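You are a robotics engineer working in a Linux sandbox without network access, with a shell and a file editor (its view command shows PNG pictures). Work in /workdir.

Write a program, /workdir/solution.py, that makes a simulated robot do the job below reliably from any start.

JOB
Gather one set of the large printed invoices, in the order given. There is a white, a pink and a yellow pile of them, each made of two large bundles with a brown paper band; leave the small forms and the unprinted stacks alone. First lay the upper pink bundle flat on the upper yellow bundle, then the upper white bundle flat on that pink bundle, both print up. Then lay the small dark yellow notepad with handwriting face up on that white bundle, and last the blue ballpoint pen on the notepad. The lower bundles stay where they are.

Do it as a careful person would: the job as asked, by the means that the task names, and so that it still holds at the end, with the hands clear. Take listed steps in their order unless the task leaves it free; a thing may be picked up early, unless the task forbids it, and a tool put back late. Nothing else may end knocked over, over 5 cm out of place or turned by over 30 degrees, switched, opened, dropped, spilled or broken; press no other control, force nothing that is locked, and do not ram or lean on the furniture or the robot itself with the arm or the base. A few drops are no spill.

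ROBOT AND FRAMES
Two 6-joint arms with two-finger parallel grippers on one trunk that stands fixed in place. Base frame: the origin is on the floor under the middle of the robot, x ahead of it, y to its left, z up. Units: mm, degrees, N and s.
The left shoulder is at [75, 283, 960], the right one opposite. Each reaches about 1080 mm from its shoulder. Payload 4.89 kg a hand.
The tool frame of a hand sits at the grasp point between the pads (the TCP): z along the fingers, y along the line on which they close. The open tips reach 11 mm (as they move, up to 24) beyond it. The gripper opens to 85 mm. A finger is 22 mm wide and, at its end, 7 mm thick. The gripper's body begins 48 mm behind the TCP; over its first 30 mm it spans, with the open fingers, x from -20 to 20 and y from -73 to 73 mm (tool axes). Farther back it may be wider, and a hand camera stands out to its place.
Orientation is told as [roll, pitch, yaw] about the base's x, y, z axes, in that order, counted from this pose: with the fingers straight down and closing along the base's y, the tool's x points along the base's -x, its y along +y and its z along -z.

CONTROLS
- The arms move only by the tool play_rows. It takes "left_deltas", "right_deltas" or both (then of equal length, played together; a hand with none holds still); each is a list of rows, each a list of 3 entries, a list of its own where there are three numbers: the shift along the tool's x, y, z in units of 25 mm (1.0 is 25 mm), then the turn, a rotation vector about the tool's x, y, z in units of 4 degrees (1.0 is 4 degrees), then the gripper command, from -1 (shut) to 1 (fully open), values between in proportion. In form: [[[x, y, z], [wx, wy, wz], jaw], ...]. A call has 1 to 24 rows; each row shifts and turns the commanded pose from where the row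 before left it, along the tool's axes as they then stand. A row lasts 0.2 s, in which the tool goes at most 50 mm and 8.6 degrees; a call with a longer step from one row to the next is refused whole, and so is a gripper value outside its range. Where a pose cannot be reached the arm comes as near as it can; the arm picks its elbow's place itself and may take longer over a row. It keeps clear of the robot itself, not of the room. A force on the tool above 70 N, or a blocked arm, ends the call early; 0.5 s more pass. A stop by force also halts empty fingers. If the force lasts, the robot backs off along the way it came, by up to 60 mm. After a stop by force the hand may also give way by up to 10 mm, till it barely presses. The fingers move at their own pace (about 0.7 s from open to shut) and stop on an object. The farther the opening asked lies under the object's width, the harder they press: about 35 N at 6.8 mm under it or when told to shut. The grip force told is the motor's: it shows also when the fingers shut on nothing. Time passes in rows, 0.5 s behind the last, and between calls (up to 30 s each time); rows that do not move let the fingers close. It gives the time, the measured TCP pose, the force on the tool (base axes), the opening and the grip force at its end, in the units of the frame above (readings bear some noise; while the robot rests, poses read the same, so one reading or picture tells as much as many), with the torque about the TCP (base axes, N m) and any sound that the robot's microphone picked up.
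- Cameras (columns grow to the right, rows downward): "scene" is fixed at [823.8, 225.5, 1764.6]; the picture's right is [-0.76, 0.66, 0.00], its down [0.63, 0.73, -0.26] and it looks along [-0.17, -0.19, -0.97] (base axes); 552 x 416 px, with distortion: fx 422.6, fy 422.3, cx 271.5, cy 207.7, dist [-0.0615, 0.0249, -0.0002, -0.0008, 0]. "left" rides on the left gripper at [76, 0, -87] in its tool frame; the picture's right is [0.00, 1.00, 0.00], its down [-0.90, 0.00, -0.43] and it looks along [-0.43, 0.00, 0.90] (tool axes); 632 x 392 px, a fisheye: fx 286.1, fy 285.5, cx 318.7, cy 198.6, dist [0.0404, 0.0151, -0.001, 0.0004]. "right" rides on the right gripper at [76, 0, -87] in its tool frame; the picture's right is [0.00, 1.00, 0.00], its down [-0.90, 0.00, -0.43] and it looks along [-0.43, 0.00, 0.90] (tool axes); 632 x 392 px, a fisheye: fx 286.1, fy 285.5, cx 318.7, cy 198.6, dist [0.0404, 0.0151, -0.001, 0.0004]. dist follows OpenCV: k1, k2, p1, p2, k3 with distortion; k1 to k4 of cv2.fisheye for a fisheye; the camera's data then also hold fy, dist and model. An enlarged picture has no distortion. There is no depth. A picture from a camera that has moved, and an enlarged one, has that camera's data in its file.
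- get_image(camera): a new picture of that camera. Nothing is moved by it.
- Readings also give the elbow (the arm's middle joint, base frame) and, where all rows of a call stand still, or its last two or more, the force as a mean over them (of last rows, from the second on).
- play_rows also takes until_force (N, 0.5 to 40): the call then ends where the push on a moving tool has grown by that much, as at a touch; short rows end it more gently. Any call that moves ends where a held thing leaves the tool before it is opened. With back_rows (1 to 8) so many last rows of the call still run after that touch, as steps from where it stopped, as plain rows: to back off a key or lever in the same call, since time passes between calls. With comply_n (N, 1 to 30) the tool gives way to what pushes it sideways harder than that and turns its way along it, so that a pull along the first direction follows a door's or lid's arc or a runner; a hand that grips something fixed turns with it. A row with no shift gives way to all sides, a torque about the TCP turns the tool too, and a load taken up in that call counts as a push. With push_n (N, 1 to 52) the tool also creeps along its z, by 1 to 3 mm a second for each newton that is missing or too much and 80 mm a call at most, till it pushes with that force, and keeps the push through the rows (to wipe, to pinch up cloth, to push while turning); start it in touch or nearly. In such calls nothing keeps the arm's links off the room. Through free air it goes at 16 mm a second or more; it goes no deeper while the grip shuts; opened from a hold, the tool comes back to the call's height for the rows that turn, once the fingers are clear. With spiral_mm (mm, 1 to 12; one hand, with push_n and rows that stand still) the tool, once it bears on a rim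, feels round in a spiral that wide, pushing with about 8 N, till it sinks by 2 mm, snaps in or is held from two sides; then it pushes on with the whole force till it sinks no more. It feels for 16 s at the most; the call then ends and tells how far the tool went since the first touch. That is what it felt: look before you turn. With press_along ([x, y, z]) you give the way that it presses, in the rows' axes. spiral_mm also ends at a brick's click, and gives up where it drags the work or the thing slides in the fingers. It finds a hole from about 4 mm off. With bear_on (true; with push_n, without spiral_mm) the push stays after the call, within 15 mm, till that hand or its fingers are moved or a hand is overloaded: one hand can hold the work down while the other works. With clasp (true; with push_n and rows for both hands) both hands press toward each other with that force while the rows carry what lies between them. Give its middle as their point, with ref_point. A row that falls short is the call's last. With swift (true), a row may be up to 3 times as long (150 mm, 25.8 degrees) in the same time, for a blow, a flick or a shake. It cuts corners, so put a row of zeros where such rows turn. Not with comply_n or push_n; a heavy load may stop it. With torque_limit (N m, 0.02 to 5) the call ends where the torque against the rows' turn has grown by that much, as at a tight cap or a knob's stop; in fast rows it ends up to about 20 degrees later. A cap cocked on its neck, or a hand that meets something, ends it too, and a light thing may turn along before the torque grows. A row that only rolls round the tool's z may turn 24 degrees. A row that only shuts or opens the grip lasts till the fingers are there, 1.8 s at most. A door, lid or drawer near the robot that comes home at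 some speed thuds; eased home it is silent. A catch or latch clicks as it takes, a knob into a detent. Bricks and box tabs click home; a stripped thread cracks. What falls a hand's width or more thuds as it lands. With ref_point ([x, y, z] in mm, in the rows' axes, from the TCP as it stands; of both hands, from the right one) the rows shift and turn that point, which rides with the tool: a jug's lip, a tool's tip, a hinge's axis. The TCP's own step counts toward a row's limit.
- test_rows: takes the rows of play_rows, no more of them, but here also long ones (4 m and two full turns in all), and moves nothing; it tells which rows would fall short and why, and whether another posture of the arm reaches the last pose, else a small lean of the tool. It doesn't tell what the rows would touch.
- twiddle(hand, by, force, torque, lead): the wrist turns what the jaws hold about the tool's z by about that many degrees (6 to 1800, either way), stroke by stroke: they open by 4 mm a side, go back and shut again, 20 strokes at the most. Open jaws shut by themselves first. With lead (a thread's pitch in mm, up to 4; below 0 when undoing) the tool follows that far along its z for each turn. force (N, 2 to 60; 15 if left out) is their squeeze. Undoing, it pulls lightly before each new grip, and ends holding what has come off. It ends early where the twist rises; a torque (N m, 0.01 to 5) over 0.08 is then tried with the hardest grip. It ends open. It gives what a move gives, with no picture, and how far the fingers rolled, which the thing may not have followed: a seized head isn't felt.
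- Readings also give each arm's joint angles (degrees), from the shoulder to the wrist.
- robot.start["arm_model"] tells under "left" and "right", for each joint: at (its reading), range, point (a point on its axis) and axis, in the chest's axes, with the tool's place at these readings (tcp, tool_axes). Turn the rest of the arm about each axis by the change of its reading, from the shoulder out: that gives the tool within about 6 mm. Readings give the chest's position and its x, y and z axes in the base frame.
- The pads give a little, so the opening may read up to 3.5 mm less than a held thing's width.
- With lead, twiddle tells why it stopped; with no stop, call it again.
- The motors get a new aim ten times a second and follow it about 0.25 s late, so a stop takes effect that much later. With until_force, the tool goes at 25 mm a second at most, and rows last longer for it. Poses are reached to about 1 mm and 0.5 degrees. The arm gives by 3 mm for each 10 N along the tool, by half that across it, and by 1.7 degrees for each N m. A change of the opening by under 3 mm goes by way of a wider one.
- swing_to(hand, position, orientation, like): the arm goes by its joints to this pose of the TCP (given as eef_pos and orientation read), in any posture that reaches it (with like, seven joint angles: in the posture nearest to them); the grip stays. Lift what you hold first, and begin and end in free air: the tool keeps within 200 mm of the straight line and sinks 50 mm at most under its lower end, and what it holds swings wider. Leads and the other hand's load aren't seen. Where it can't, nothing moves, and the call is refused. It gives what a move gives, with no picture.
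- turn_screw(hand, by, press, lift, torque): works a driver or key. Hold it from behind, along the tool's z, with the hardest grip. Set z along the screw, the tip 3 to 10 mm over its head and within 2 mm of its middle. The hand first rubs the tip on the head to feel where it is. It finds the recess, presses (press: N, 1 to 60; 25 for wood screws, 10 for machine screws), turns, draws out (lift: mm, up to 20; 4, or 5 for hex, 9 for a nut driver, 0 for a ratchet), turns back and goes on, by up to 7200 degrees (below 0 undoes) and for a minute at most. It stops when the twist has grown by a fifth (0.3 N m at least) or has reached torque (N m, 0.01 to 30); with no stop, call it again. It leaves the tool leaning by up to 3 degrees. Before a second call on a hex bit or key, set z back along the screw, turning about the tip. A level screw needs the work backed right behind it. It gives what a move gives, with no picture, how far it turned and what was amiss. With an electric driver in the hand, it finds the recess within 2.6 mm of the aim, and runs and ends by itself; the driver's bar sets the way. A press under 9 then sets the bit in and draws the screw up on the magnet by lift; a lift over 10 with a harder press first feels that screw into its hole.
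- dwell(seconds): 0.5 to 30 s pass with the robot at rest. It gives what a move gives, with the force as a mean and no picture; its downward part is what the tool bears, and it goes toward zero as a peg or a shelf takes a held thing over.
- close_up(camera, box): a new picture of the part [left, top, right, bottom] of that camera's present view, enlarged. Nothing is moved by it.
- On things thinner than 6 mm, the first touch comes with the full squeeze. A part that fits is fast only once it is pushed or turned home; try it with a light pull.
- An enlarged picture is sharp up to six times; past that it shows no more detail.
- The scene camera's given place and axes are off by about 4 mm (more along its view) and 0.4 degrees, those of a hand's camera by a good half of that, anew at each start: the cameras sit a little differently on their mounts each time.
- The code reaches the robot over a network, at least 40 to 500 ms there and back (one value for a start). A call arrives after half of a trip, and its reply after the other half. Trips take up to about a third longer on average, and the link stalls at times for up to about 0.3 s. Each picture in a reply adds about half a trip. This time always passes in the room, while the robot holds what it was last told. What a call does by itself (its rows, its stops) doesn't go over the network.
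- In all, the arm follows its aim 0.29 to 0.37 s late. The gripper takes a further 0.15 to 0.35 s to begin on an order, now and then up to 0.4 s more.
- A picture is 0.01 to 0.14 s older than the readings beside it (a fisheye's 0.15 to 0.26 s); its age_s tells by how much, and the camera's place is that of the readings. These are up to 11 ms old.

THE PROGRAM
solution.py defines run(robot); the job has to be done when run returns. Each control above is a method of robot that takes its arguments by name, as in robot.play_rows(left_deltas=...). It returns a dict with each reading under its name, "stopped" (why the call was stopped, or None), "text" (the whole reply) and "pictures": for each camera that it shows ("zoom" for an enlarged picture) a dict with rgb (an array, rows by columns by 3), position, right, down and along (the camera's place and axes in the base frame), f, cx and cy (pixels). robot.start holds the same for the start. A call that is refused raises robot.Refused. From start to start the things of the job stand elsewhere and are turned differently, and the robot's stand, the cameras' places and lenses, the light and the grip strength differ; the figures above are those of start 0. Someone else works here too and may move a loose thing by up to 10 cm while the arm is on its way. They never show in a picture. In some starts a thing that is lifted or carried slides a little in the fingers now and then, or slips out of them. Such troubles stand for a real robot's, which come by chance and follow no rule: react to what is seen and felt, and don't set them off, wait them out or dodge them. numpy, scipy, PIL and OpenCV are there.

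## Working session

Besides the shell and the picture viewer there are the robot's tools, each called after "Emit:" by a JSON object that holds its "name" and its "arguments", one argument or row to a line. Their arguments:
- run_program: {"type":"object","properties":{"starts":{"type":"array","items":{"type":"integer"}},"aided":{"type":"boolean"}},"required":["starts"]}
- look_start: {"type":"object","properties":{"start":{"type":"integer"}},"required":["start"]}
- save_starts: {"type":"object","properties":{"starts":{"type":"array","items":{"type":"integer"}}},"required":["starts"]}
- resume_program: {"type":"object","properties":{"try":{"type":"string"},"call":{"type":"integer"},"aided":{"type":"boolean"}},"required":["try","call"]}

Start 0 reads:
clock: 0.0
left_eef_pos: [597.4, 344.9, 1038.5]
left_orientation: [0.0, 0.0, 0.0]
left_force: [0.7, 1.0, -0.8]
left_moment: [0.01, 0.0, -0.01]
left_grip_width: 84.9
left_grasp_force: 0.0
left_joint angles: [-6.4, 6.4, 0.0, 98.7, 105.1, 90.0, -6.3]
left_elbow: [108.6, 418.9, 1383.8]
right_eef_pos: [545.7, -128.4, 1052.7]
right_orientation: [0.0, 0.0, 0.0]
right_force: [-0.3, -0.5, 0.0]
right_moment: [0.0, 0.0, 0.0]
right_grip_width: 85.4
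right_grasp_force: 0.0
right_joint angles: [17.3, 9.2, 0.0, 93.4, 102.6, 90.0, 17.3]
right_elbow: [122.8, -394.4, 1379.0]
chest position: [0.1, -0.1, 960.1]
chest axes: [[1.0, -0.0002, 0.0], [0.0002, 1.0, 0.0], [0.0, 0.0, 1.0]]
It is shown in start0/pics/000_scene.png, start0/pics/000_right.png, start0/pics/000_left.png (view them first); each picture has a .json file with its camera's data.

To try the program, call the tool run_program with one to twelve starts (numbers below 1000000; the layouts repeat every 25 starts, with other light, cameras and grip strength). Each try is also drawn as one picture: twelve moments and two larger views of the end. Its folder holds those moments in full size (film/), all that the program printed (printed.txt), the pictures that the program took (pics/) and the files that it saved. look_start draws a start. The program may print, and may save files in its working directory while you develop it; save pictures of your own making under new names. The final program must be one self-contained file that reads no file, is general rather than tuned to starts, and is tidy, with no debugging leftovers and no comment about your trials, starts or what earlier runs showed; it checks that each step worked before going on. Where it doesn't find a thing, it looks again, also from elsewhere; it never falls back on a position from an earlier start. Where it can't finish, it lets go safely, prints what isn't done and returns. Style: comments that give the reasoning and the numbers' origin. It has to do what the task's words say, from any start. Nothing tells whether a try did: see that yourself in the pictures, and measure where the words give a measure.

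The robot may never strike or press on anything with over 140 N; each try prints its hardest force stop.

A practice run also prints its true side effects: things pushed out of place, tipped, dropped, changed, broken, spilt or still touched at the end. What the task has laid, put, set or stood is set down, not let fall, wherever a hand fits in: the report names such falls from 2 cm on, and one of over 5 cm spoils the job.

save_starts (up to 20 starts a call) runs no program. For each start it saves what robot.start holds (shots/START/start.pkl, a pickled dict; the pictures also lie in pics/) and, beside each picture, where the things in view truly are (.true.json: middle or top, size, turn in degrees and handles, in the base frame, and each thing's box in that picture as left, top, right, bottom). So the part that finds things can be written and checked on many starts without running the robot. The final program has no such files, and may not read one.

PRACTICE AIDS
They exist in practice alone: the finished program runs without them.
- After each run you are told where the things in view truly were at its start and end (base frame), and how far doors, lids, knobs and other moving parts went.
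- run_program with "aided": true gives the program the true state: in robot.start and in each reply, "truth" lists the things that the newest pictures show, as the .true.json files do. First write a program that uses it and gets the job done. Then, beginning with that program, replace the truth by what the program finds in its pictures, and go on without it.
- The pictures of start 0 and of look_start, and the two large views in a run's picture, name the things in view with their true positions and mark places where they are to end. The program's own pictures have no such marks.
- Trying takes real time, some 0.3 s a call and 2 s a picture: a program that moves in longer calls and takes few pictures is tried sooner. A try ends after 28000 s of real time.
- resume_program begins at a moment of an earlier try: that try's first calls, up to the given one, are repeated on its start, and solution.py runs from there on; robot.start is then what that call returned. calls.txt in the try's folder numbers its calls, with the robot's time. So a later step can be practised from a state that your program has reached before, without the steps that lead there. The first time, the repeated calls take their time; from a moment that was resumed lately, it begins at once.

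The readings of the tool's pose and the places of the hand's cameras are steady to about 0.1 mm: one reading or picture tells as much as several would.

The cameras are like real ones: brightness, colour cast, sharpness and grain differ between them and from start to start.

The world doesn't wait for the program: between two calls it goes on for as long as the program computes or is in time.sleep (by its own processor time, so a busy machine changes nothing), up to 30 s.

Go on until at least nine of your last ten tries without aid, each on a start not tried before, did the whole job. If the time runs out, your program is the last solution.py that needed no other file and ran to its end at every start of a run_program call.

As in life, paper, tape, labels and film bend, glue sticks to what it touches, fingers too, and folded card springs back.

```bash
cd /workdir; ls -laR . | head -50; cat start0/pics/*.json; nproc; free -g; python3 -c "import cv2, scipy, numpy; print(cv2.__version__, scipy.__version__, numpy.__version__)"; python3 --version; pip list 2>/dev/null
```

```text
.:
total 16
drwxr-xr-x  4 agent agent 4096 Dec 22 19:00 .
drwxr-xr-x 22 root  root  4096 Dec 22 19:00 ..
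drwxr-xr-x  2 agent agent 4096 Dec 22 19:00 pics
drwxr-xr-x  3 agent agent 4096 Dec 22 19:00 start0

./pics:
total 8
drwxr-xr-x 2 agent agent 4096 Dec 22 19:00 .
drwxr-xr-x 4 agent agent 4096 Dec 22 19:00 ..

./start0:
total 12
drwxr-xr-x 3 agent agent 4096 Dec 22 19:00 .
drwxr-xr-x 4 agent agent 4096 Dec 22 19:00 ..
drwxr-xr-x 2 agent agent 4096 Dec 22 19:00 pics

./start0/pics:
total 1012
drwxr-xr-x 2 agent agent   4096 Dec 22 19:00 .
drwxr-xr-x 3 agent agent   4096 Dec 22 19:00 ..
-rw-r--r-- 1 agent agent    268 Jan  1  1970 000_left.json
-rw-r--r-- 1 agent agent 337481 Jan  1  1970 000_left.png
-rw-r--r-- 1 agent agent    269 Jan  1  1970 000_right.json
-rw-r--r-- 1 agent agent 327077 Jan  1  1970 000_right.png
-rw-r--r-- 1 agent agent    272 Jan  1  1970 000_scene.json
-rw-r--r-- 1 agent agent 344125 Jan  1  1970 000_scene.png
{"position": [521.4, 343.9, 1125.7], "right": [0.0012, 1.0, 0.0009], "down": [0.9024, -0.0014, 0.4309], "along": [0.4309, 0.0002, -0.9024], "f": 286.1, "cx": 318.7, "cy": 198.6, "fy": 285.5, "dist": [0.0404, 0.0151, -0.001, 0.0004], "model": "fisheye", "age_s": 0.194}{"position": [470.0, -128.6, 1139.4], "right": [0.0016, 1.0, 0.0016], "down": [0.9023, -0.0022, 0.4312], "along": [0.4312, 0.0008, -0.9023], "f": 286.1, "cx": 318.7, "cy": 198.6, "fy": 285.5, "dist": [0.0404, 0.0151, -0.001, 0.0004], "model": "fisheye", "age_s": 0.181}{"position": [823.8, 225.5, 1764.6], "right": [-0.755, 0.6558, 0.0], "down": [0.6341, 0.73, -0.255], "along": [-0.1672, -0.1925, -0.9669], "f": 422.6, "cx": 271.5, "cy": 207.7, "fy": 422.3, "dist": [-0.0615, 0.0249, -0.0002, -0.0008, 0], "model": "radial", "age_s": 0.036}2
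               total        used        free      shared  buff/cache   available
Mem:               3           0           3           0           0           3
Swap:              0           0           0
4.12.0 1.16.1 2.3.5
Python 3.13.15
```

View /workdir/start0/pics/000_scene.png

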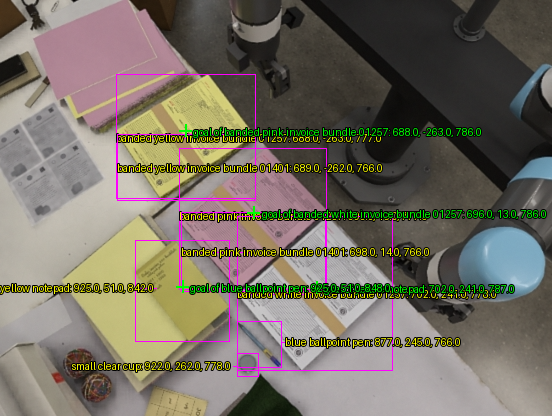

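View /workdir/start0/pics/000_right.png

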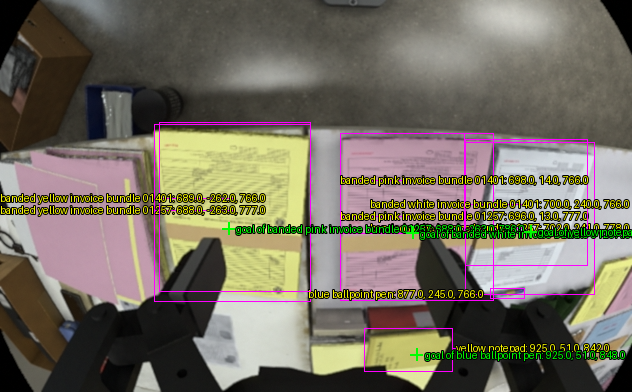

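View /workdir/start0/pics/000_left.png

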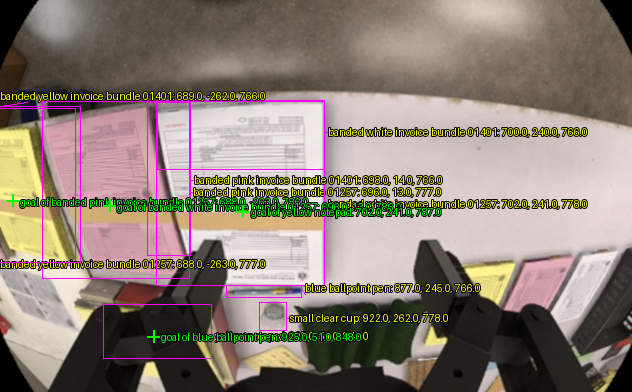

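Emit:
{"name": "save_starts", "arguments": {
  "starts": [0,1,2,3,4,5,6,7,8,9,10,11,12,13,14,15,16,17,18,19]
}}

```text
shots/0: start.pkl, pics/000_scene.true.json, pics/000_right.true.json, pics/000_left.true.json
shots/1: start.pkl, pics/000_scene.true.json, pics/000_right.true.json, pics/000_left.true.json
shots/2: start.pkl, pics/000_scene.true.json, pics/000_right.true.json, pics/000_left.true.json
shots/3: start.pkl, pics/000_scene.true.json, pics/000_right.true.json, pics/000_left.true.json
shots/4: start.pkl, pics/000_scene.true.json, pics/000_right.true.json, pics/000_left.true.json
shots/5: start.pkl, pics/000_scene.true.json, pics/000_right.true.json, pics/000_left.true.json
shots/6: start.pkl, pics/000_scene.true.json, pics/000_right.true.json, pics/000_left.true.json
shots/7: start.pkl, pics/000_scene.true.json, pics/000_right.true.json, pics/000_left.true.json
shots/8: start.pkl, pics/000_scene.true.json, pics/000_right.true.json, pics/000_left.true.json
shots/9: start.pkl, pics/000_scene.true.json, pics/000_right.true.json, pics/000_left.true.json
shots/10: start.pkl, pics/000_scene.true.json, pics/000_right.true.json, pics/000_left.true.json
shots/11: start.pkl, pics/000_scene.true.json, pics/000_right.true.json, pics/000_left.true.json
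shots/12: start.pkl, pics/000_scene.true.json, pics/000_right.true.json, pics/000_left.true.json
shots/13: start.pkl, pics/000_scene.true.json, pics/000_right.true.json, pics/000_left.true.json
shots/14: start.pkl, pics/000_scene.true.json, pics/000_right.true.json, pics/000_left.true.json
shots/15: start.pkl, pics/000_scene.true.json, pics/000_right.true.json, pics/000_left.true.json
shots/16: start.pkl, pics/000_scene.true.json, pics/000_right.true.json, pics/000_left.true.json
shots/17: start.pkl, pics/000_scene.true.json, pics/000_right.true.json, pics/000_left.true.json
shots/18: start.pkl, pics/000_scene.true.json, pics/000_right.true.json, pics/000_left.true.json
shots/19: start.pkl, pics/000_scene.true.json, pics/000_right.true.json, pics/000_left.true.json
```

```bash
cd /workdir; ls shots/0 shots/0/pics; cat shots/0/pics/000_scene.true.json; echo; python3 -c "
import pickle
s=pickle.load(open('shots/0/start.pkl','rb'))
for k,v in s.items():
    if k=='pictures':
        for c,p in v.items(): print(c,{a:(b.shape if a=='rgb' else b) for a,b in p.items()})
    else: print(k,':',v)
"
```

```text
shots/0:
pics
start.pkl

shots/0/pics:
000_left.json
000_left.png
000_left.true.json
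000_right.json
000_right.png
000_right.true.json
000_scene.json
000_scene.png
000_scene.true.json
{"time_s": 0.0, "things": [{"name": "banded pink invoice bundle 01257", "centre": [696.0, 13.0, 777.0], "size": [219.0, 279.0, 11.0], "yaw": -89.0, "tilt": 0, "foot_top_z": [772.0, 783.0], "box": [179, 148, 326, 289]}, {"name": "banded yellow invoice bundle 01257", "centre": [688.0, -263.0, 777.0], "size": [219.0, 279.0, 11.0], "yaw": -96.0, "tilt": 0, "foot_top_z": [772.0, 783.0], "box": [116, 74, 255, 198]}, {"name": "banded white invoice bundle 01257", "centre": [702.0, 241.0, 778.0], "size": [219.0, 279.0, 12.0], "yaw": -90.0, "tilt": 0, "foot_top_z": [772.0, 784.0], "box": [237, 216, 392, 370]}, {"name": "yellow notepad", "centre": [925.0, 51.0, 842.0], "size": [190.0, 108.0, 6.0], "yaw": -90.0, "tilt": 0, "foot_top_z": [839.0, 845.0], "box": [135, 240, 229, 341]}, {"name": "blue ballpoint pen", "centre": [877.0, 245.0, 766.0], "size": [137.0, 10.0, 12.0], "yaw": -85.0, "tilt": 0, "foot_top_z": [760.0, 772.0], "box": [237, 321, 281, 367]}, {"name": "banded white invoice bundle 01401", "centre": [700.0, 240.0, 766.0], "size": [219.0, 279.0, 12.0], "yaw": -90.0, "tilt": 0, "foot_top_z": [760.0, 772.0]}, {"name": "banded yellow invoice bundle 01401", "centre": [689.0, -262.0, 766.0], "size": [219.0, 279.0, 12.0], "yaw": -96.0, "tilt": 0, "foot_top_z": [760.0, 772.0], "box": [117, 134, 255, 200]}, {"name": "banded pink invoice bundle 01401", "centre": [698.0, 14.0, 766.0], "size": [219.0, 279.0, 12.0], "yaw": -89.0, "tilt": 0, "foot_top_z": [760.0, 772.0], "box": [181, 212, 325, 291]}, {"name": "small clear cup", "centre": [922.0, 262.0, 778.0], "size": [46.0, 45.0, 35.0], "yaw": -90.0, "tilt": 0, "foot_top_z": [760.0, 795.0], "box": [237, 353, 258, 376]}]}
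stopped : None
text : clock: 0.0
left_eef_pos: [597.4, 344.9, 1038.5]
left_orientation: [0.0, 0.0, 0.0]
left_force: [0.7, 1.0, -0.8]
left_moment: [0.01, 0.0, -0.01]
left_grip_width: 84.9
left_grasp_force: 0.0
left_joint angles: [-6.4, 6.4, 0.0, 98.7, 105.1, 90.0, -6.3]
left_elbow: [108.6, 418.9, 1383.8]
right_eef_pos: [545.7, -128.4, 1052.7]
right_orientation: [0.0, 0.0, 0.0]
right_force: [-0.3, -0.5, 0.0]
right_moment: [0.0, 0.0, 0.0]
right_grip_width: 85.4
right_grasp_force: 0.0
right_joint angles: [17.3, 9.2, 0.0, 93.4, 102.6, 90.0, 17.3]
right_elbow: [122.8, -394.4, 1379.0]
chest position: [0.1, -0.1, 960.1]
chest axes: [[1.0, -0.0002, 0.0], [0.0002, 1.0, 0.0], [0.0, 0.0, 1.0]]
clock : 0.0
left_eef_pos : [597.4, 344.9, 1038.5]
left_orientation : [0.0, 0.0, 0.0]
left_force : [0.7, 1.0, -0.8]
left_moment : [0.01, 0.0, -0.01]
left_grip_width : 84.9
left_grasp_force : 0.0
left_joint angles : [-6.4, 6.4, 0.0, 98.7, 105.1, 90.0, -6.3]
left_elbow : [108.6, 418.9, 1383.8]
right_eef_pos : [545.7, -128.4, 1052.7]
right_orientation : [0.0, 0.0, 0.0]
right_force : [-0.3, -0.5, 0.0]
right_moment : [0.0, 0.0, 0.0]
right_grip_width : 85.4
right_grasp_force : 0.0
right_joint angles : [17.3, 9.2, 0.0, 93.4, 102.6, 90.0, 17.3]
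right_elbow : [122.8, -394.4, 1379.0]
chest position : [0.1, -0.1, 960.1]
chest axes : [[1.0, -0.0002, 0.0], [0.0002, 1.0, 0.0], [0.0, 0.0, 1.0]]
scene {'position': array([ 823.8,  225.5, 1764.6]), 'right': array([-0.755 ,  0.6558,  0.    ]), 'down': array([ 0.6341,  0.73  , -0.255 ]), 'along': array([-0.1672, -0.1925, -0.9669]), 'f': 422.6, 'cx': 271.5, 'cy': 207.7, 'fy': 422.3, 'dist': array([-0.0615,  0.0249, -0.0002, -0.0008,  0.    ]), 'model': 'radial', 'age_s': 0.036, 'rgb': (416, 552, 3)}
right {'position': array([ 470. , -128.6, 1139.4]), 'right': array([0.0016, 1.    , 0.0016]), 'down': array([ 0.9023, -0.0022,  0.4312]), 'along': array([ 4.312e-01,  8.000e-04, -9.023e-01]), 'f': 286.1, 'cx': 318.7, 'cy': 198.6, 'fy': 285.5, 'dist': array([ 0.0404,  0.0151, -0.001 ,  0.0004]), 'model': 'fisheye', 'age_s': 0.181, 'rgb': (392, 632, 3)}
left {'position': array([ 521.4,  343.9, 1125.7]), 'right': array([1.2e-03, 1.0e+00, 9.0e-04]), 'down': array([ 0.9024, -0.0014,  0.4309]), 'along': array([ 4.309e-01,  2.000e-04, -9.024e-01]), 'f': 286.1, 'cx': 318.7, 'cy': 198.6, 'fy': 285.5, 'dist': array([ 0.0404,  0.0151, -0.001 ,  0.0004]), 'model': 'fisheye', 'age_s': 0.194, 'rgb': (392, 632, 3)}
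arm_model : {'left': {'at': [-6.35, 6.37, 0.0, 98.69, 105.07, 89.98, -6.35], 'range': [[-170.0, 170.0], [-95.0, 112.0], [0.0, 0.0], [2.0, 164.0], [-66.0, 273.0], [-170.0, 170.0], [-175.0, 175.0]], 'point': [[60.0, 420.0, 0.0], [75.3, 282.8, 0.0], [75.3, 282.8, 0.0], [107.6, 418.3, 422.4], [483.9, 460.1, 320.5], [497.9, 333.9, 320.5], [597.3, 344.9, 220.6]], 'axis': [[0.0, 0.0, -1.0], [-0.1106, 0.9939, 0.0], [0.0, 0.0, 0.0], [-0.1106, 0.9939, 0.0], [0.1106, -0.9939, 0.0], [0.9939, 0.1106, 0.0002], [-0.0002, 0.0003, 1.0]], 'slides': [False, False, False, False, False, False, False], 'tcp': [597.3, 344.9, 78.5], 'tool_axes': [[-1.0, 0.0, -0.0002], [0.0, 1.0, -0.0003], [0.0002, -0.0003, -1.0]]}, 'right': {'at': [17.31, 9.16, 0.0, 93.37, 102.57, 89.97, 17.33], 'range': [[-170.0, 170.0], [-95.0, 112.0], [0.0, 0.0], [2.0, 164.0], [-66.0, 273.0], [-170.0, 170.0], [-175.0, 175.0]], 'point': [[60.0, -420.0, 0.0], [18.9, -288.3, 0.0], [18.9, -288.3, 0.0], [122.5, -393.2, 419.6], [487.9, -279.3, 334.5], [450.1, -158.1, 334.5], [545.6, -128.3, 234.5]], 'axis': [[0.0, 0.0, 1.0], [-0.2975, 0.9547, 0.0], [0.0, 0.0, 0.0], [-0.2975, 0.9547, 0.0], [0.2975, -0.9547, 0.0], [-0.9547, -0.2975, -0.0006], [0.0004, 0.0007, -1.0]], 'slides': [False, False, False, False, False, False, False], 'tcp': [545.6, -128.2, 92.5], 'tool_axes': [[-1.0, 0.0004, -0.0004], [0.0004, 1.0, 0.0007], [0.0004, 0.0007, -1.0]]}}
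```

Emit:
{"name": "save_starts", "arguments": {
  "starts": [20,21,22,23,24,25,26,27,28,29,30,31,32,33,34,35,36,37,38,39]
}}

```text
shots/20: start.pkl, pics/000_scene.true.json, pics/000_right.true.json, pics/000_left.true.json
shots/21: start.pkl, pics/000_scene.true.json, pics/000_right.true.json, pics/000_left.true.json
shots/22: start.pkl, pics/000_scene.true.json, pics/000_right.true.json, pics/000_left.true.json
shots/23: start.pkl, pics/000_scene.true.json, pics/000_right.true.json, pics/000_left.true.json
shots/24: start.pkl, pics/000_scene.true.json, pics/000_right.true.json, pics/000_left.true.json
shots/25: start.pkl, pics/000_scene.true.json, pics/000_right.true.json, pics/000_left.true.json
shots/26: start.pkl, pics/000_scene.true.json, pics/000_right.true.json, pics/000_left.true.json
shots/27: start.pkl, pics/000_scene.true.json, pics/000_right.true.json, pics/000_left.true.json
shots/28: start.pkl, pics/000_scene.true.json, pics/000_right.true.json, pics/000_left.true.json
shots/29: start.pkl, pics/000_scene.true.json, pics/000_right.true.json, pics/000_left.true.json
shots/30: start.pkl, pics/000_scene.true.json, pics/000_right.true.json, pics/000_left.true.json
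shots/31: start.pkl, pics/000_scene.true.json, pics/000_right.true.json, pics/000_left.true.json
shots/32: start.pkl, pics/000_scene.true.json, pics/000_right.true.json, pics/000_left.true.json
shots/33: start.pkl, pics/000_scene.true.json, pics/000_right.true.json, pics/000_left.true.json
shots/34: start.pkl, pics/000_scene.true.json, pics/000_right.true.json, pics/000_left.true.json
shots/35: start.pkl, pics/000_scene.true.json, pics/000_right.true.json, pics/000_left.true.json
shots/36: start.pkl, pics/000_scene.true.json, pics/000_right.true.json, pics/000_left.true.json
shots/37: start.pkl, pics/000_scene.true.json, pics/000_right.true.json, pics/000_left.true.json
shots/38: start.pkl, pics/000_scene.true.json, pics/000_right.true.json, pics/000_left.true.json
shots/39: start.pkl, pics/000_scene.true.json, pics/000_right.true.json, pics/000_left.true.json
```

```bash
cd /workdir; mkdir -p dev; cat > dev/ld.py <<'E'
import pickle, json, numpy as np, cv2
def load(i):
    s=pickle.load(open(f'/workdir/shots/{i}/start.pkl','rb'))
    T={}
    for c in ['scene','left','right']:
        for t in json.load(open(f'/workdir/shots/{i}/pics/000_{c}.true.json'))['things']:
            T[t['name']]=t
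    return s,T
def save(p,rgb): cv2.imwrite(p,cv2.cvtColor(np.ascontiguousarray(rgb),cv2.COLOR_RGB2BGR))
E
cd dev; python3 -c "
from ld import *
for i in range(30):
    s,T=load(i)
    print(i, s['left_eef_pos'], s['right_eef_pos'], s['chest position'], s['pictures']['scene']['position'])
    for n in sorted(T):
        t=T[n]; print('    ',n[:40].ljust(40),t['centre'],t['size'],t['yaw'],t['tilt'])
" | head -150
python3 -c "
from ld import *
for k in range(3):
    ims=[load(i)[0]['pictures']['scene']['rgb'] for i in range(9*k,9*k+9)]
    save(f'm{k}.png',np.vstack([np.hstack(ims[3*r:3*r+3]) for r in range(3)]))
s,T=load(0)
save('s0.png',cv2.resize(s['pictures']['scene']['rgb'],None,fx=2.5,fy=2.5,interpolation=cv2.INTER_CUBIC))
"
```

```text
0 [597.4, 344.9, 1038.5] [545.7, -128.4, 1052.7] [0.1, -0.1, 960.1] [ 823.8  225.5 1764.6]
     banded pink invoice bundle 01257         [696.0, 13.0, 777.0] [219.0, 279.0, 11.0] -89.0 0
     banded pink invoice bundle 01401         [698.0, 14.0, 766.0] [219.0, 279.0, 12.0] -89.0 0
     banded white invoice bundle 01257        [702.0, 241.0, 778.0] [219.0, 279.0, 12.0] -90.0 0
     banded white invoice bundle 01401        [700.0, 240.0, 766.0] [219.0, 279.0, 12.0] -90.0 0
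     banded yellow invoice bundle 01257       [688.0, -263.0, 777.0] [219.0, 279.0, 11.0] -96.0 0
     banded yellow invoice bundle 01401       [689.0, -262.0, 766.0] [219.0, 279.0, 12.0] -96.0 0
     blue ballpoint pen                       [877.0, 245.0, 766.0] [137.0, 10.0, 12.0] -85.0 0
     small clear cup                          [922.0, 262.0, 778.0] [46.0, 45.0, 35.0] -90.0 0
     yellow notepad                           [925.0, 51.0, 842.0] [190.0, 108.0, 6.0] -90.0 0
1 [518.7, 212.7, 1023.1] [509.2, -234.2, 1083.0] [0.1, 0.0, 960.0] [ 599.6 -346.4 1738. ]
     banded pink invoice bundle 01257         [696.0, 13.0, 777.0] [219.0, 279.0, 11.0] -89.0 0
     banded pink invoice bundle 01401         [698.0, 14.0, 766.0] [219.0, 279.0, 12.0] -89.0 0
     banded white invoice bundle 01257        [702.0, 241.0, 778.0] [219.0, 279.0, 12.0] -90.0 0
     banded white invoice bundle 01401        [700.0, 240.0, 766.0] [219.0, 279.0, 12.0] -90.0 0
     banded yellow invoice bundle 01257       [688.0, -263.0, 777.0] [219.0, 279.0, 11.0] -96.0 0
     banded yellow invoice bundle 01401       [689.0, -262.0, 766.0] [219.0, 279.0, 12.0] -96.0 0
     blue ballpoint pen                       [935.0, 219.0, 766.0] [137.0, 10.0, 12.0] -2.0 0
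     yellow notepad                           [925.0, 51.0, 842.0] [190.0, 108.0, 6.0] -90.0 0
2 [522.1, 204.1, 1066.0] [609.0, -260.9, 1019.8] [-0.0, -0.1, 959.9] [ 730.8  -68.6 1807.6]
     banded pink invoice bundle 01257         [646.0, -37.0, 777.0] [219.0, 279.0, 11.0] -89.0 0
     banded pink invoice bundle 01401         [647.0, -36.0, 766.0] [219.0, 279.0, 12.0] -89.0 0
     banded white invoice bundle 01257        [652.0, 191.0, 778.0] [219.0, 279.0, 12.0] -90.0 0
     banded white invoice bundle 01401        [650.0, 190.0, 766.0] [219.0, 279.0, 12.0] -90.0 0
     banded yellow invoice bundle 01257       [638.0, -313.0, 777.0] [219.0, 279.0, 11.0] -96.0 0
     banded yellow invoice bundle 01401       [639.0, -312.0, 766.0] [219.0, 279.0, 12.0] -96.0 0
     blue ballpoint pen                       [879.0, 136.0, 766.0] [137.0, 10.0, 12.0] 1.0 0Traceback (most recent call last):
  File "<string>", line 7, in <module>
    t=T[n]; print('    ',n[:40].ljust(40),t['centre'],t['size'],t['yaw'],t['tilt'])
                                                      ~^^^^^^^^
KeyError: 'size'
```

View /workdir/dev/m0.png

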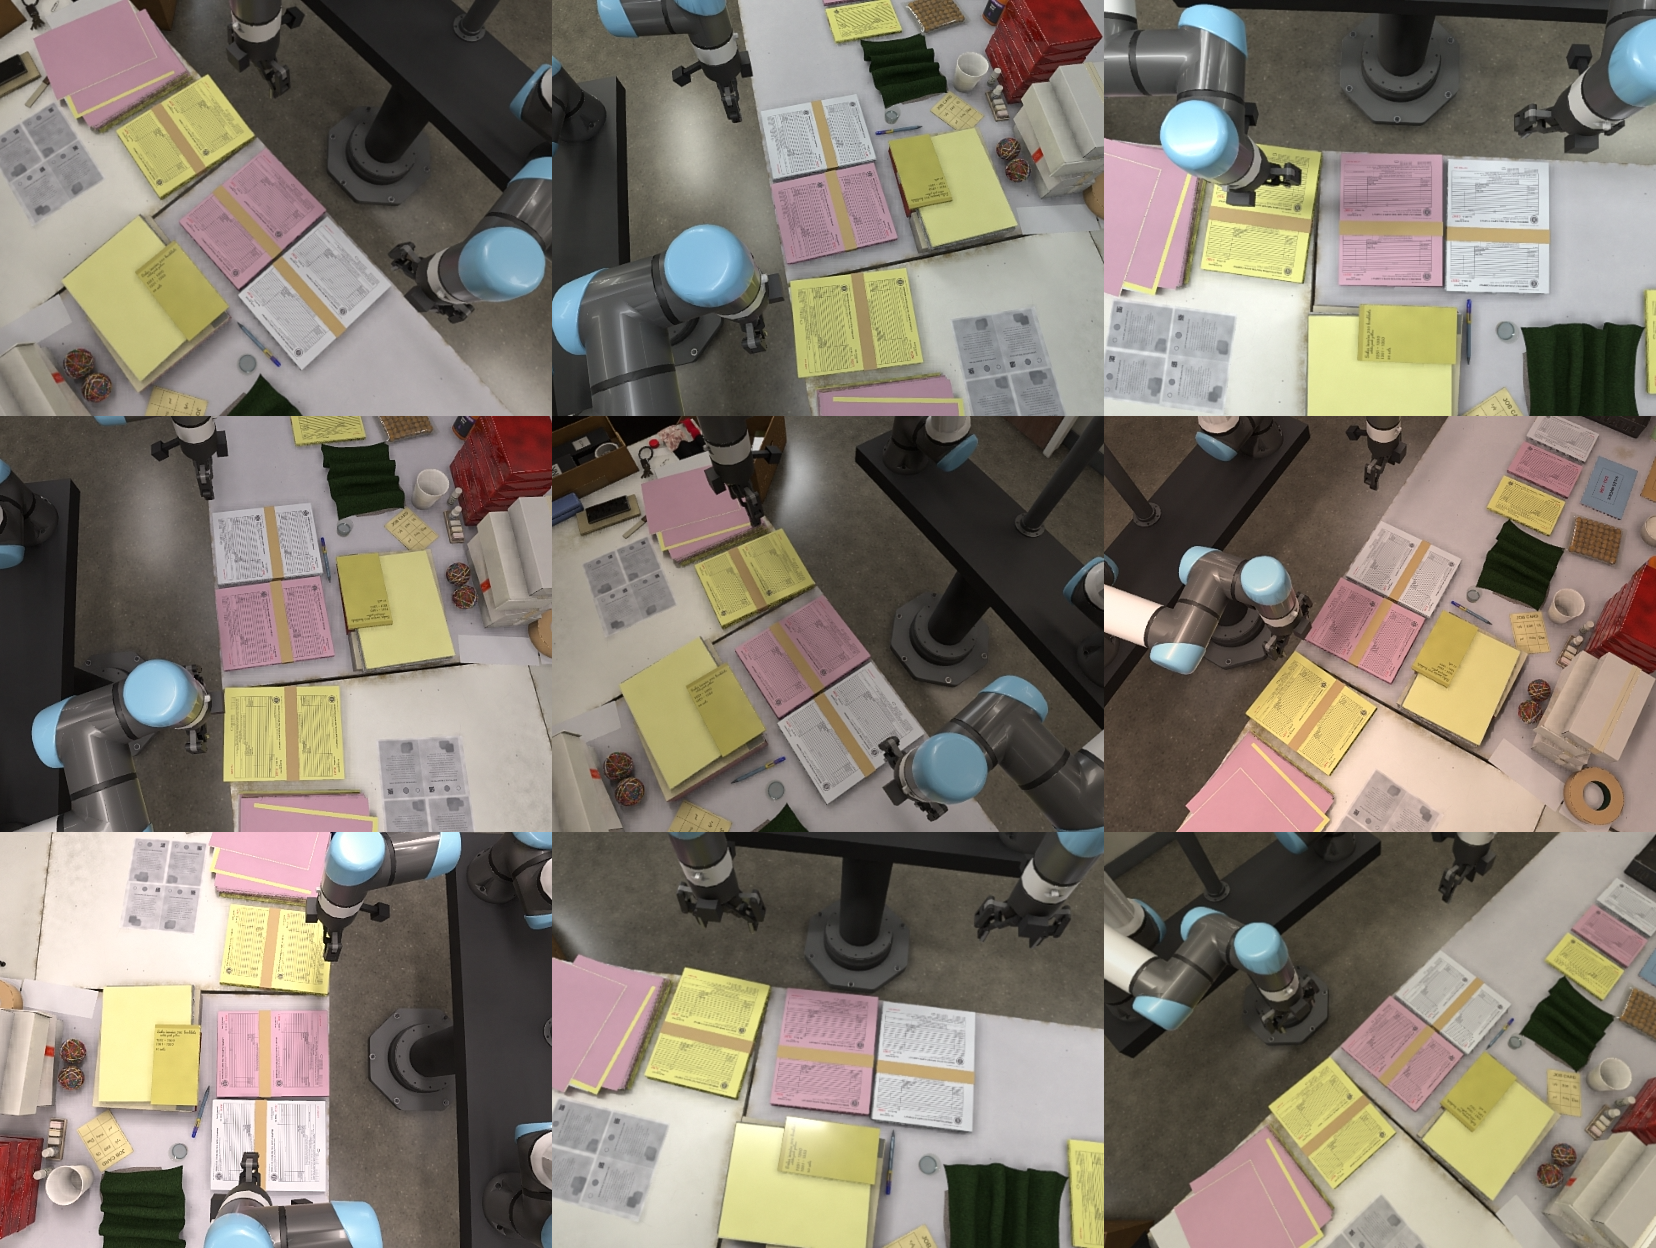

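View /workdir/dev/s0.png

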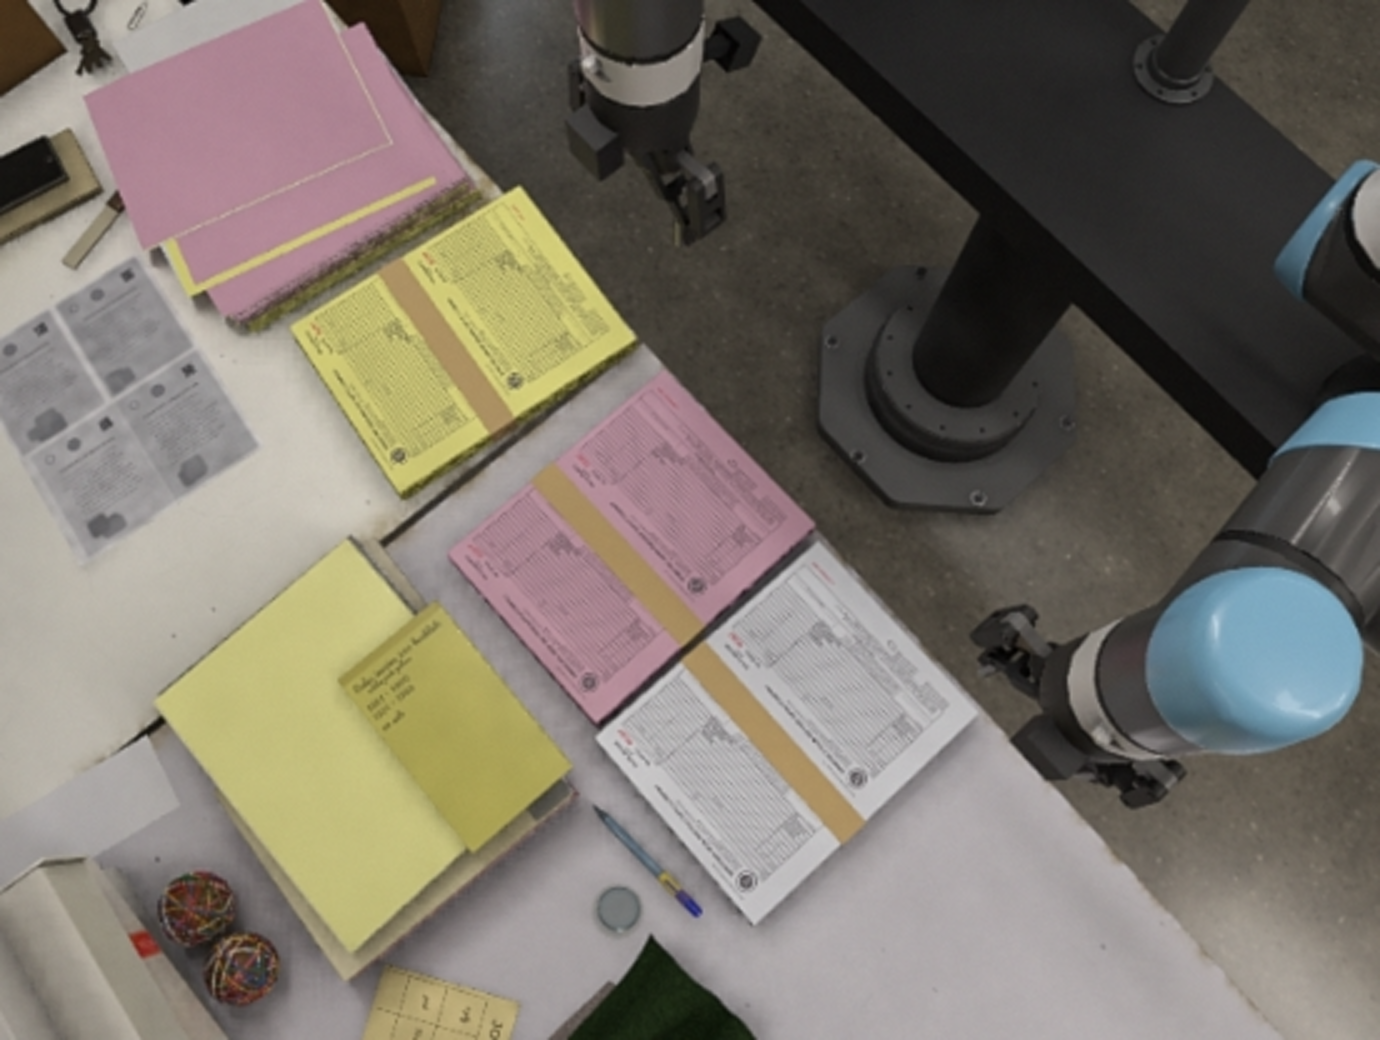

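```bash
cd /workdir/dev; python3 -c "
from ld import *
for i in range(40):
    s,T=load(i)
    out=[]
    for k,n in [('P','banded pink invoice bundle 01257'),('Y','banded yellow invoice bundle 01257'),('W','banded white invoice bundle 01257'),('N','yellow notepad'),('pen','blue ballpoint pen'),('cup','small clear cup')]:
        t=T.get(n)
        if t: out.append(k+' '+' '.join('%d'%v for v in t['centre'])+' y%s'%t.get('yaw'))
    print(i,' | '.join(out), [n for n in T if 'bundle' not in n and n not in ('yellow notepad','blue ballpoint pen','small clear cup')])
"; python3 -c "
from ld import *
s,T=load(2)
for n in T:
    if 'size' not in T[n]: print(T[n])
"
```

```text
0 P 696 13 777 y-89.0 | Y 688 -263 777 y-96.0 | W 702 241 778 y-90.0 | N 925 51 842 y-90.0 | pen 877 245 766 y-85.0 | cup 922 262 778 y-90.0 []
1 P 696 13 777 y-89.0 | Y 688 -263 777 y-96.0 | W 702 241 778 y-90.0 | N 925 51 842 y-90.0 | pen 935 219 766 y-2.0 []
2 P 646 -37 777 y-89.0 | Y 638 -313 777 y-96.0 | W 652 191 778 y-90.0 | N 875 1 842 y-90.0 | pen 879 136 766 y1.0 ['gathered invoice stack', 'face-down pink sheet 01248', 'face-down yellow sheet 01249', 'face-down pink sheet 01249', 'grey card box lid', 'grey card box', 'face-down white sheet 01249']
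3 P 696 63 777 y-89.0 | Y 688 -213 777 y-96.0 | W 702 291 778 y-90.0 | N 925 101 842 y-90.0 | pen 860 227 766 y-90.0 | cup 922 312 778 y-90.0 ['gathered invoice stack', 'face-down pink sheet 01248', 'face-down pink sheet 01249', 'face-down yellow sheet 01249']
4 P 696 -37 777 y-89.0 | Y 688 -313 777 y-96.0 | W 702 191 778 y-90.0 | N 925 1 842 y-90.0 | pen 936 151 766 y-8.0 | cup 922 212 778 y-90.0 ['green rag', 'grey rag', 'top small yellow form 01301', 'banded small yellow form stack', 'face-down pink sheet 01248', 'gathered invoice stack']
5 P 696 13 777 y-89.0 | Y 688 -263 777 y-96.0 | W 702 241 778 y-90.0 | N 925 51 842 y-90.0 | pen 943 213 766 y-3.0 []
6 P 646 63 777 y-89.0 | Y 638 -213 777 y-96.0 | W 652 291 778 y-90.0 | N 875 101 842 y-90.0 | pen 823 212 766 y-106.0 | cup 872 312 778 y-90.0 ['gathered invoice stack', 'face-down pink sheet 01248', 'face-down yellow sheet 01249', 'face-down pink sheet 01249', 'green rag', 'grey rag']
7 P 746 -37 777 y-89.0 | Y 738 -313 777 y-96.0 | W 752 191 778 y-90.0 | N 975 1 842 y-90.0 | pen 975 134 766 y-180.0 ['gathered invoice stack', 'face-down pink sheet 01248']
8 P 746 13 777 y-89.0 | Y 738 -263 777 y-96.0 | W 752 241 778 y-90.0 | N 975 51 842 y-90.0 | pen 923 256 766 y-90.0 []
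9 P 696 13 777 y-89.0 | Y 688 -263 777 y-96.0 | W 702 241 778 y-90.0 | N 925 51 842 y-90.0 | pen 927 184 766 y178.0 ['gathered invoice stack', 'face-down pink sheet 01248', 'face-down pink sheet 01249', 'face-down yellow sheet 01249']
10 P 746 63 777 y-89.0 | Y 738 -213 777 y-96.0 | W 752 291 778 y-90.0 | N 975 101 842 y-90.0 | pen 923 212 766 y-106.0 ['gathered invoice stack', 'face-down pink sheet 01248']
11 P 746 13 777 y-88.0 | Y 738 -263 777 y-95.0 | W 752 241 778 y-90.0 | N 975 51 842 y-90.0 | pen 923 163 766 y-105.0 | cup 972 262 778 y-90.0 []
12 P 696 -37 777 y-88.0 | Y 688 -313 777 y-95.0 | W 702 191 778 y-90.0 | N 925 1 842 y-90.0 | pen 873 113 766 y-105.0 | cup 922 212 778 y-90.0 []
13 P 696 63 777 y-89.0 | Y 688 -213 777 y-96.0 | W 702 291 778 y-90.0 | N 925 101 842 y-90.0 | pen 873 212 766 y-106.0 ['gathered invoice stack', 'face-down pink sheet 01248']
14 P 696 13 777 y-89.0 | Y 688 -263 777 y-96.0 | W 702 241 778 y-90.0 | N 925 51 842 y-90.0 | pen 873 162 766 y-106.0 | cup 922 262 778 y-90.0 ['grey card box lid', 'gathered invoice stack', 'face-down pink sheet 01248', 'face-down yellow sheet 01249', 'grey card box', 'face-down pink sheet 01249']
15 P 746 63 777 y-89.0 | Y 738 -213 777 y-96.0 | W 752 291 778 y-90.0 | N 975 101 842 y-90.0 | pen 923 212 766 y-106.0 | cup 972 312 778 y-90.0 ['gathered invoice stack', 'face-down pink sheet 01248', 'face-down pink sheet 01249', 'face-down yellow sheet 01249']
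16 P 746 13 777 y-89.0 | Y 738 -263 777 y-96.0 | W 752 241 778 y-90.0 | N 975 51 842 y-90.0 | pen 923 162 766 y-106.0 | cup 972 262 778 y-90.0 ['gathered invoice stack', 'face-down pink sheet 01248']
17 P 696 -37 777 y-89.0 | Y 688 -313 777 y-96.0 | W 702 191 778 y-90.0 | N 925 1 842 y-90.0 | pen 873 112 766 y-106.0 | cup 922 212 778 y-90.0 ['green rag', 'gathered invoice stack', 'grey rag', 'face-down pink sheet 01248']
18 P 696 63 777 y-89.0 | Y 688 -213 777 y-96.0 | W 702 291 778 y-90.0 | N 925 101 842 y-90.0 | pen 873 212 766 y-106.0 []
19 P 696 13 777 y-89.0 | Y 688 -263 777 y-96.0 | W 702 241 778 y-90.0 | N 925 51 842 y-90.0 | pen 873 162 766 y-106.0 ['gathered invoice stack', 'face-down pink sheet 01248', 'face-down pink sheet 01249', 'face-down yellow sheet 01249']
20 P 696 63 777 y-89.0 | Y 688 -213 777 y-96.0 | W 702 291 778 y-90.0 | N 925 101 842 y-90.0 | pen 873 212 766 y-106.0 ['face-down pink sheet 01248', 'gathered invoice stack', 'face-down yellow sheet 01249', 'face-down pink sheet 01249', 'face-down white sheet 01249', 'face-down white sheet 01250', 'face-down yellow sheet 01250', 'topmost face-down pink sheet 01250']
21 P 696 13 777 y-89.0 | Y 688 -263 777 y-96.0 | W 702 241 778 y-90.0 | N 925 51 842 y-90.0 | pen 873 162 766 y-106.0 | cup 922 262 778 y-90.0 ['face-down pink sheet 01248', 'gathered invoice stack', 'face-down yellow sheet 01249', 'face-down pink sheet 01249', 'face-down white sheet 01249', 'green rag']
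22 P 696 63 777 y-89.0 | Y 688 -213 777 y-96.0 | W 702 291 778 y-90.0 | N 925 101 842 y-90.0 | pen 873 212 766 y-106.0 | cup 922 312 778 y-90.0 ['green rag', 'gathered invoice stack', 'face-down pink sheet 01248', 'grey rag']
23 P 696 13 777 y-89.0 | Y 688 -263 777 y-96.0 | W 702 241 778 y-90.0 | N 925 51 842 y-90.0 | pen 873 162 766 y-106.0 | cup 922 262 778 y-90.0 ['green rag', 'grey rag']
24 P 696 13 777 y-89.0 | Y 688 -263 777 y-96.0 | W 702 241 778 y-90.0 | N 925 51 842 y-90.0 | pen 873 162 766 y-106.0 | cup 922 262 778 y-90.0 ['gathered invoice stack', 'face-down pink sheet 01248', 'face-down yellow sheet 01249', 'green rag', 'face-down pink sheet 01249', 'grey card box lid']
25 P 696 13 777 y-89.0 | Y 688 -263 777 y-96.0 | W 702 241 778 y-90.0 | N 925 51 842 y-90.0 | pen 877 245 766 y-85.0 | cup 922 262 778 y-90.0 ['gathered invoice stack', 'face-down pink sheet 01248', 'face-down yellow sheet 01249', 'face-down pink sheet 01249']
26 P 696 13 777 y-89.0 | Y 688 -263 777 y-96.0 | W 702 241 778 y-90.0 | N 925 51 842 y-90.0 | pen 935 219 766 y-2.0 | cup 922 262 778 y-90.0 ['gathered invoice stack', 'face-down pink sheet 01248', 'face-down yellow sheet 01249', 'face-down pink sheet 01249', 'face-down white sheet 01249', 'face-down white sheet 01250']
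27 P 646 -37 777 y-89.0 | Y 638 -313 777 y-96.0 | W 652 191 778 y-90.0 | N 875 1 842 y-90.0 | pen 879 136 766 y1.0 | cup 872 212 778 y-90.0 ['green rag', 'grey rag', 'top small yellow form 01301', 'small yellow form 01303', 'gathered invoice stack', 'face-down pink sheet 01248', 'banded small yellow form stack']
28 P 696 63 777 y-89.0 | Y 688 -213 777 y-96.0 | W 702 291 778 y-90.0 | N 925 101 842 y-90.0 | pen 860 227 766 y-90.0 []
29 P 696 -37 777 y-89.0 | Y 688 -313 777 y-96.0 | W 702 191 778 y-90.0 | N 925 1 842 y-90.0 | pen 936 151 766 y-8.0 ['grey card box lid', 'face-down pink sheet 01248', 'gathered invoice stack', 'face-down yellow sheet 01249', 'grey card box', 'face-down pink sheet 01249', 'blank yellow paper stack']
30 P 696 13 777 y-88.0 | Y 688 -263 777 y-95.0 | W 702 241 778 y-90.0 | N 925 51 842 y-90.0 | pen 942 213 766 y-3.0 []
31 P 646 63 777 y-89.0 | Y 638 -213 777 y-96.0 | W 652 291 778 y-90.0 | N 875 101 842 y-90.0 | pen 823 212 766 y-106.0 | cup 872 312 778 y-90.0 ['gathered invoice stack', 'face-down pink sheet 01248', 'face-down yellow sheet 01249', 'face-down pink sheet 01249', 'green rag', 'taped paper box']
32 P 746 -37 777 y-89.0 | Y 738 -313 777 y-96.0 | W 752 191 778 y-90.0 | N 975 1 842 y-90.0 | pen 975 134 766 y-180.0 []
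33 P 746 13 777 y-88.0 | Y 738 -263 777 y-95.0 | W 752 241 778 y-90.0 | N 975 51 842 y-90.0 | pen 923 257 766 y-90.0 []
34 P 696 13 777 y-89.0 | Y 688 -263 777 y-96.0 | W 702 241 778 y-90.0 | N 925 51 842 y-90.0 | pen 927 184 766 y178.0 | cup 922 262 778 y-90.0 ['face-down pink sheet 01248', 'gathered invoice stack', 'face-down yellow sheet 01249', 'face-down pink sheet 01249', 'grey card box lid', 'face-down white sheet 01249']
35 P 746 63 777 y-88.0 | Y 738 -213 777 y-95.0 | W 752 291 778 y-90.0 | N 975 101 842 y-90.0 | pen 923 213 766 y-105.0 | cup 972 312 778 y-90.0 ['gathered invoice stack', 'face-down pink sheet 01248', 'face-down yellow sheet 01249', 'face-down pink sheet 01249', 'grey card box lid']
36 P 746 13 777 y-89.0 | Y 738 -263 777 y-96.0 | W 752 241 778 y-90.0 | N 975 51 842 y-90.0 | pen 923 162 766 y-106.0 | cup 972 262 778 y-90.0 ['gathered invoice stack', 'face-down pink sheet 01248', 'face-down pink sheet 01249', 'face-down yellow sheet 01249']
37 P 696 -37 777 y-89.0 | Y 688 -313 777 y-96.0 | W 702 191 778 y-90.0 | N 925 1 842 y-90.0 | pen 873 112 766 y-106.0 | cup 922 212 778 y-90.0 ['gathered invoice stack', 'face-down pink sheet 01248', 'face-down yellow sheet 01249', 'face-down pink sheet 01249', 'face-down white sheet 01249', 'face-down white sheet 01250']
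38 P 696 63 777 y-89.0 | Y 688 -213 777 y-96.0 | W 702 291 778 y-90.0 | N 925 101 842 y-90.0 | pen 873 212 766 y-106.0 ['face-down pink sheet 01248', 'gathered invoice stack', 'face-down yellow sheet 01249', 'face-down pink sheet 01249', 'face-down white sheet 01249']
39 P 696 13 777 y-89.0 | Y 688 -263 777 y-96.0 | W 702 241 778 y-90.0 | N 925 51 842 y-90.0 | pen 873 162 766 y-106.0 | cup 922 262 778 y-90.0 []
{'name': 'face-down pink sheet 01248', 'centre': [662.0, -574.0, 793.0], 'corners': [[811.0, -480.0, 793.0], [533.0, -453.0, 793.0], [513.0, -668.0, 793.0], [790.0, -695.0, 793.0]], 'top_z': 793.0, 'own_corners': [[513.0, -668.0, 793.0], [533.0, -453.0, 793.0], [811.0, -480.0, 793.0], [790.0, -695.0, 793.0]], 'lies_open': 1.0, 'box': [95, 69, 181, 273]}
{'name': 'face-down yellow sheet 01249', 'centre': [666.0, -597.0, 794.0], 'corners': [[826.0, -523.0, 793.0], [554.0, -461.0, 793.0], [506.0, -671.0, 794.0], [777.0, -734.0, 792.0]], 'top_z': 794.0, 'own_corners': [[506.0, -671.0, 794.0], [554.0, -461.0, 793.0], [826.0, -523.0, 793.0], [777.0, -734.0, 792.0]], 'lies_open': 1.0, 'box': [119, 95, 158, 279]}
{'name': 'face-down pink sheet 01249', 'centre': [653.0, -603.0, 794.0], 'corners': [[813.0, -529.0, 794.0], [541.0, -467.0, 794.0], [493.0, -677.0, 794.0], [764.0, -740.0, 792.0]], 'top_z': 794.0, 'own_corners': [[493.0, -677.0, 794.0], [541.0, -467.0, 794.0], [813.0, -529.0, 794.0], [764.0, -740.0, 792.0]], 'lies_open': 1.0, 'box': [17, 43, 161, 272]}
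{'name': 'face-down white sheet 01249', 'centre': [668.0, -630.0, 793.0], 'corners': [[823.0, -545.0, 793.0], [547.0, -502.0, 793.0], [513.0, -715.0, 793.0], [789.0, -759.0, 791.0]], 'top_z': 794.0, 'own_corners': [[513.0, -715.0, 793.0], [547.0, -502.0, 793.0], [823.0, -545.0, 793.0], [789.0, -759.0, 791.0]], 'lies_open': 1.0, 'box': [9, 63, 150, 275]}
```

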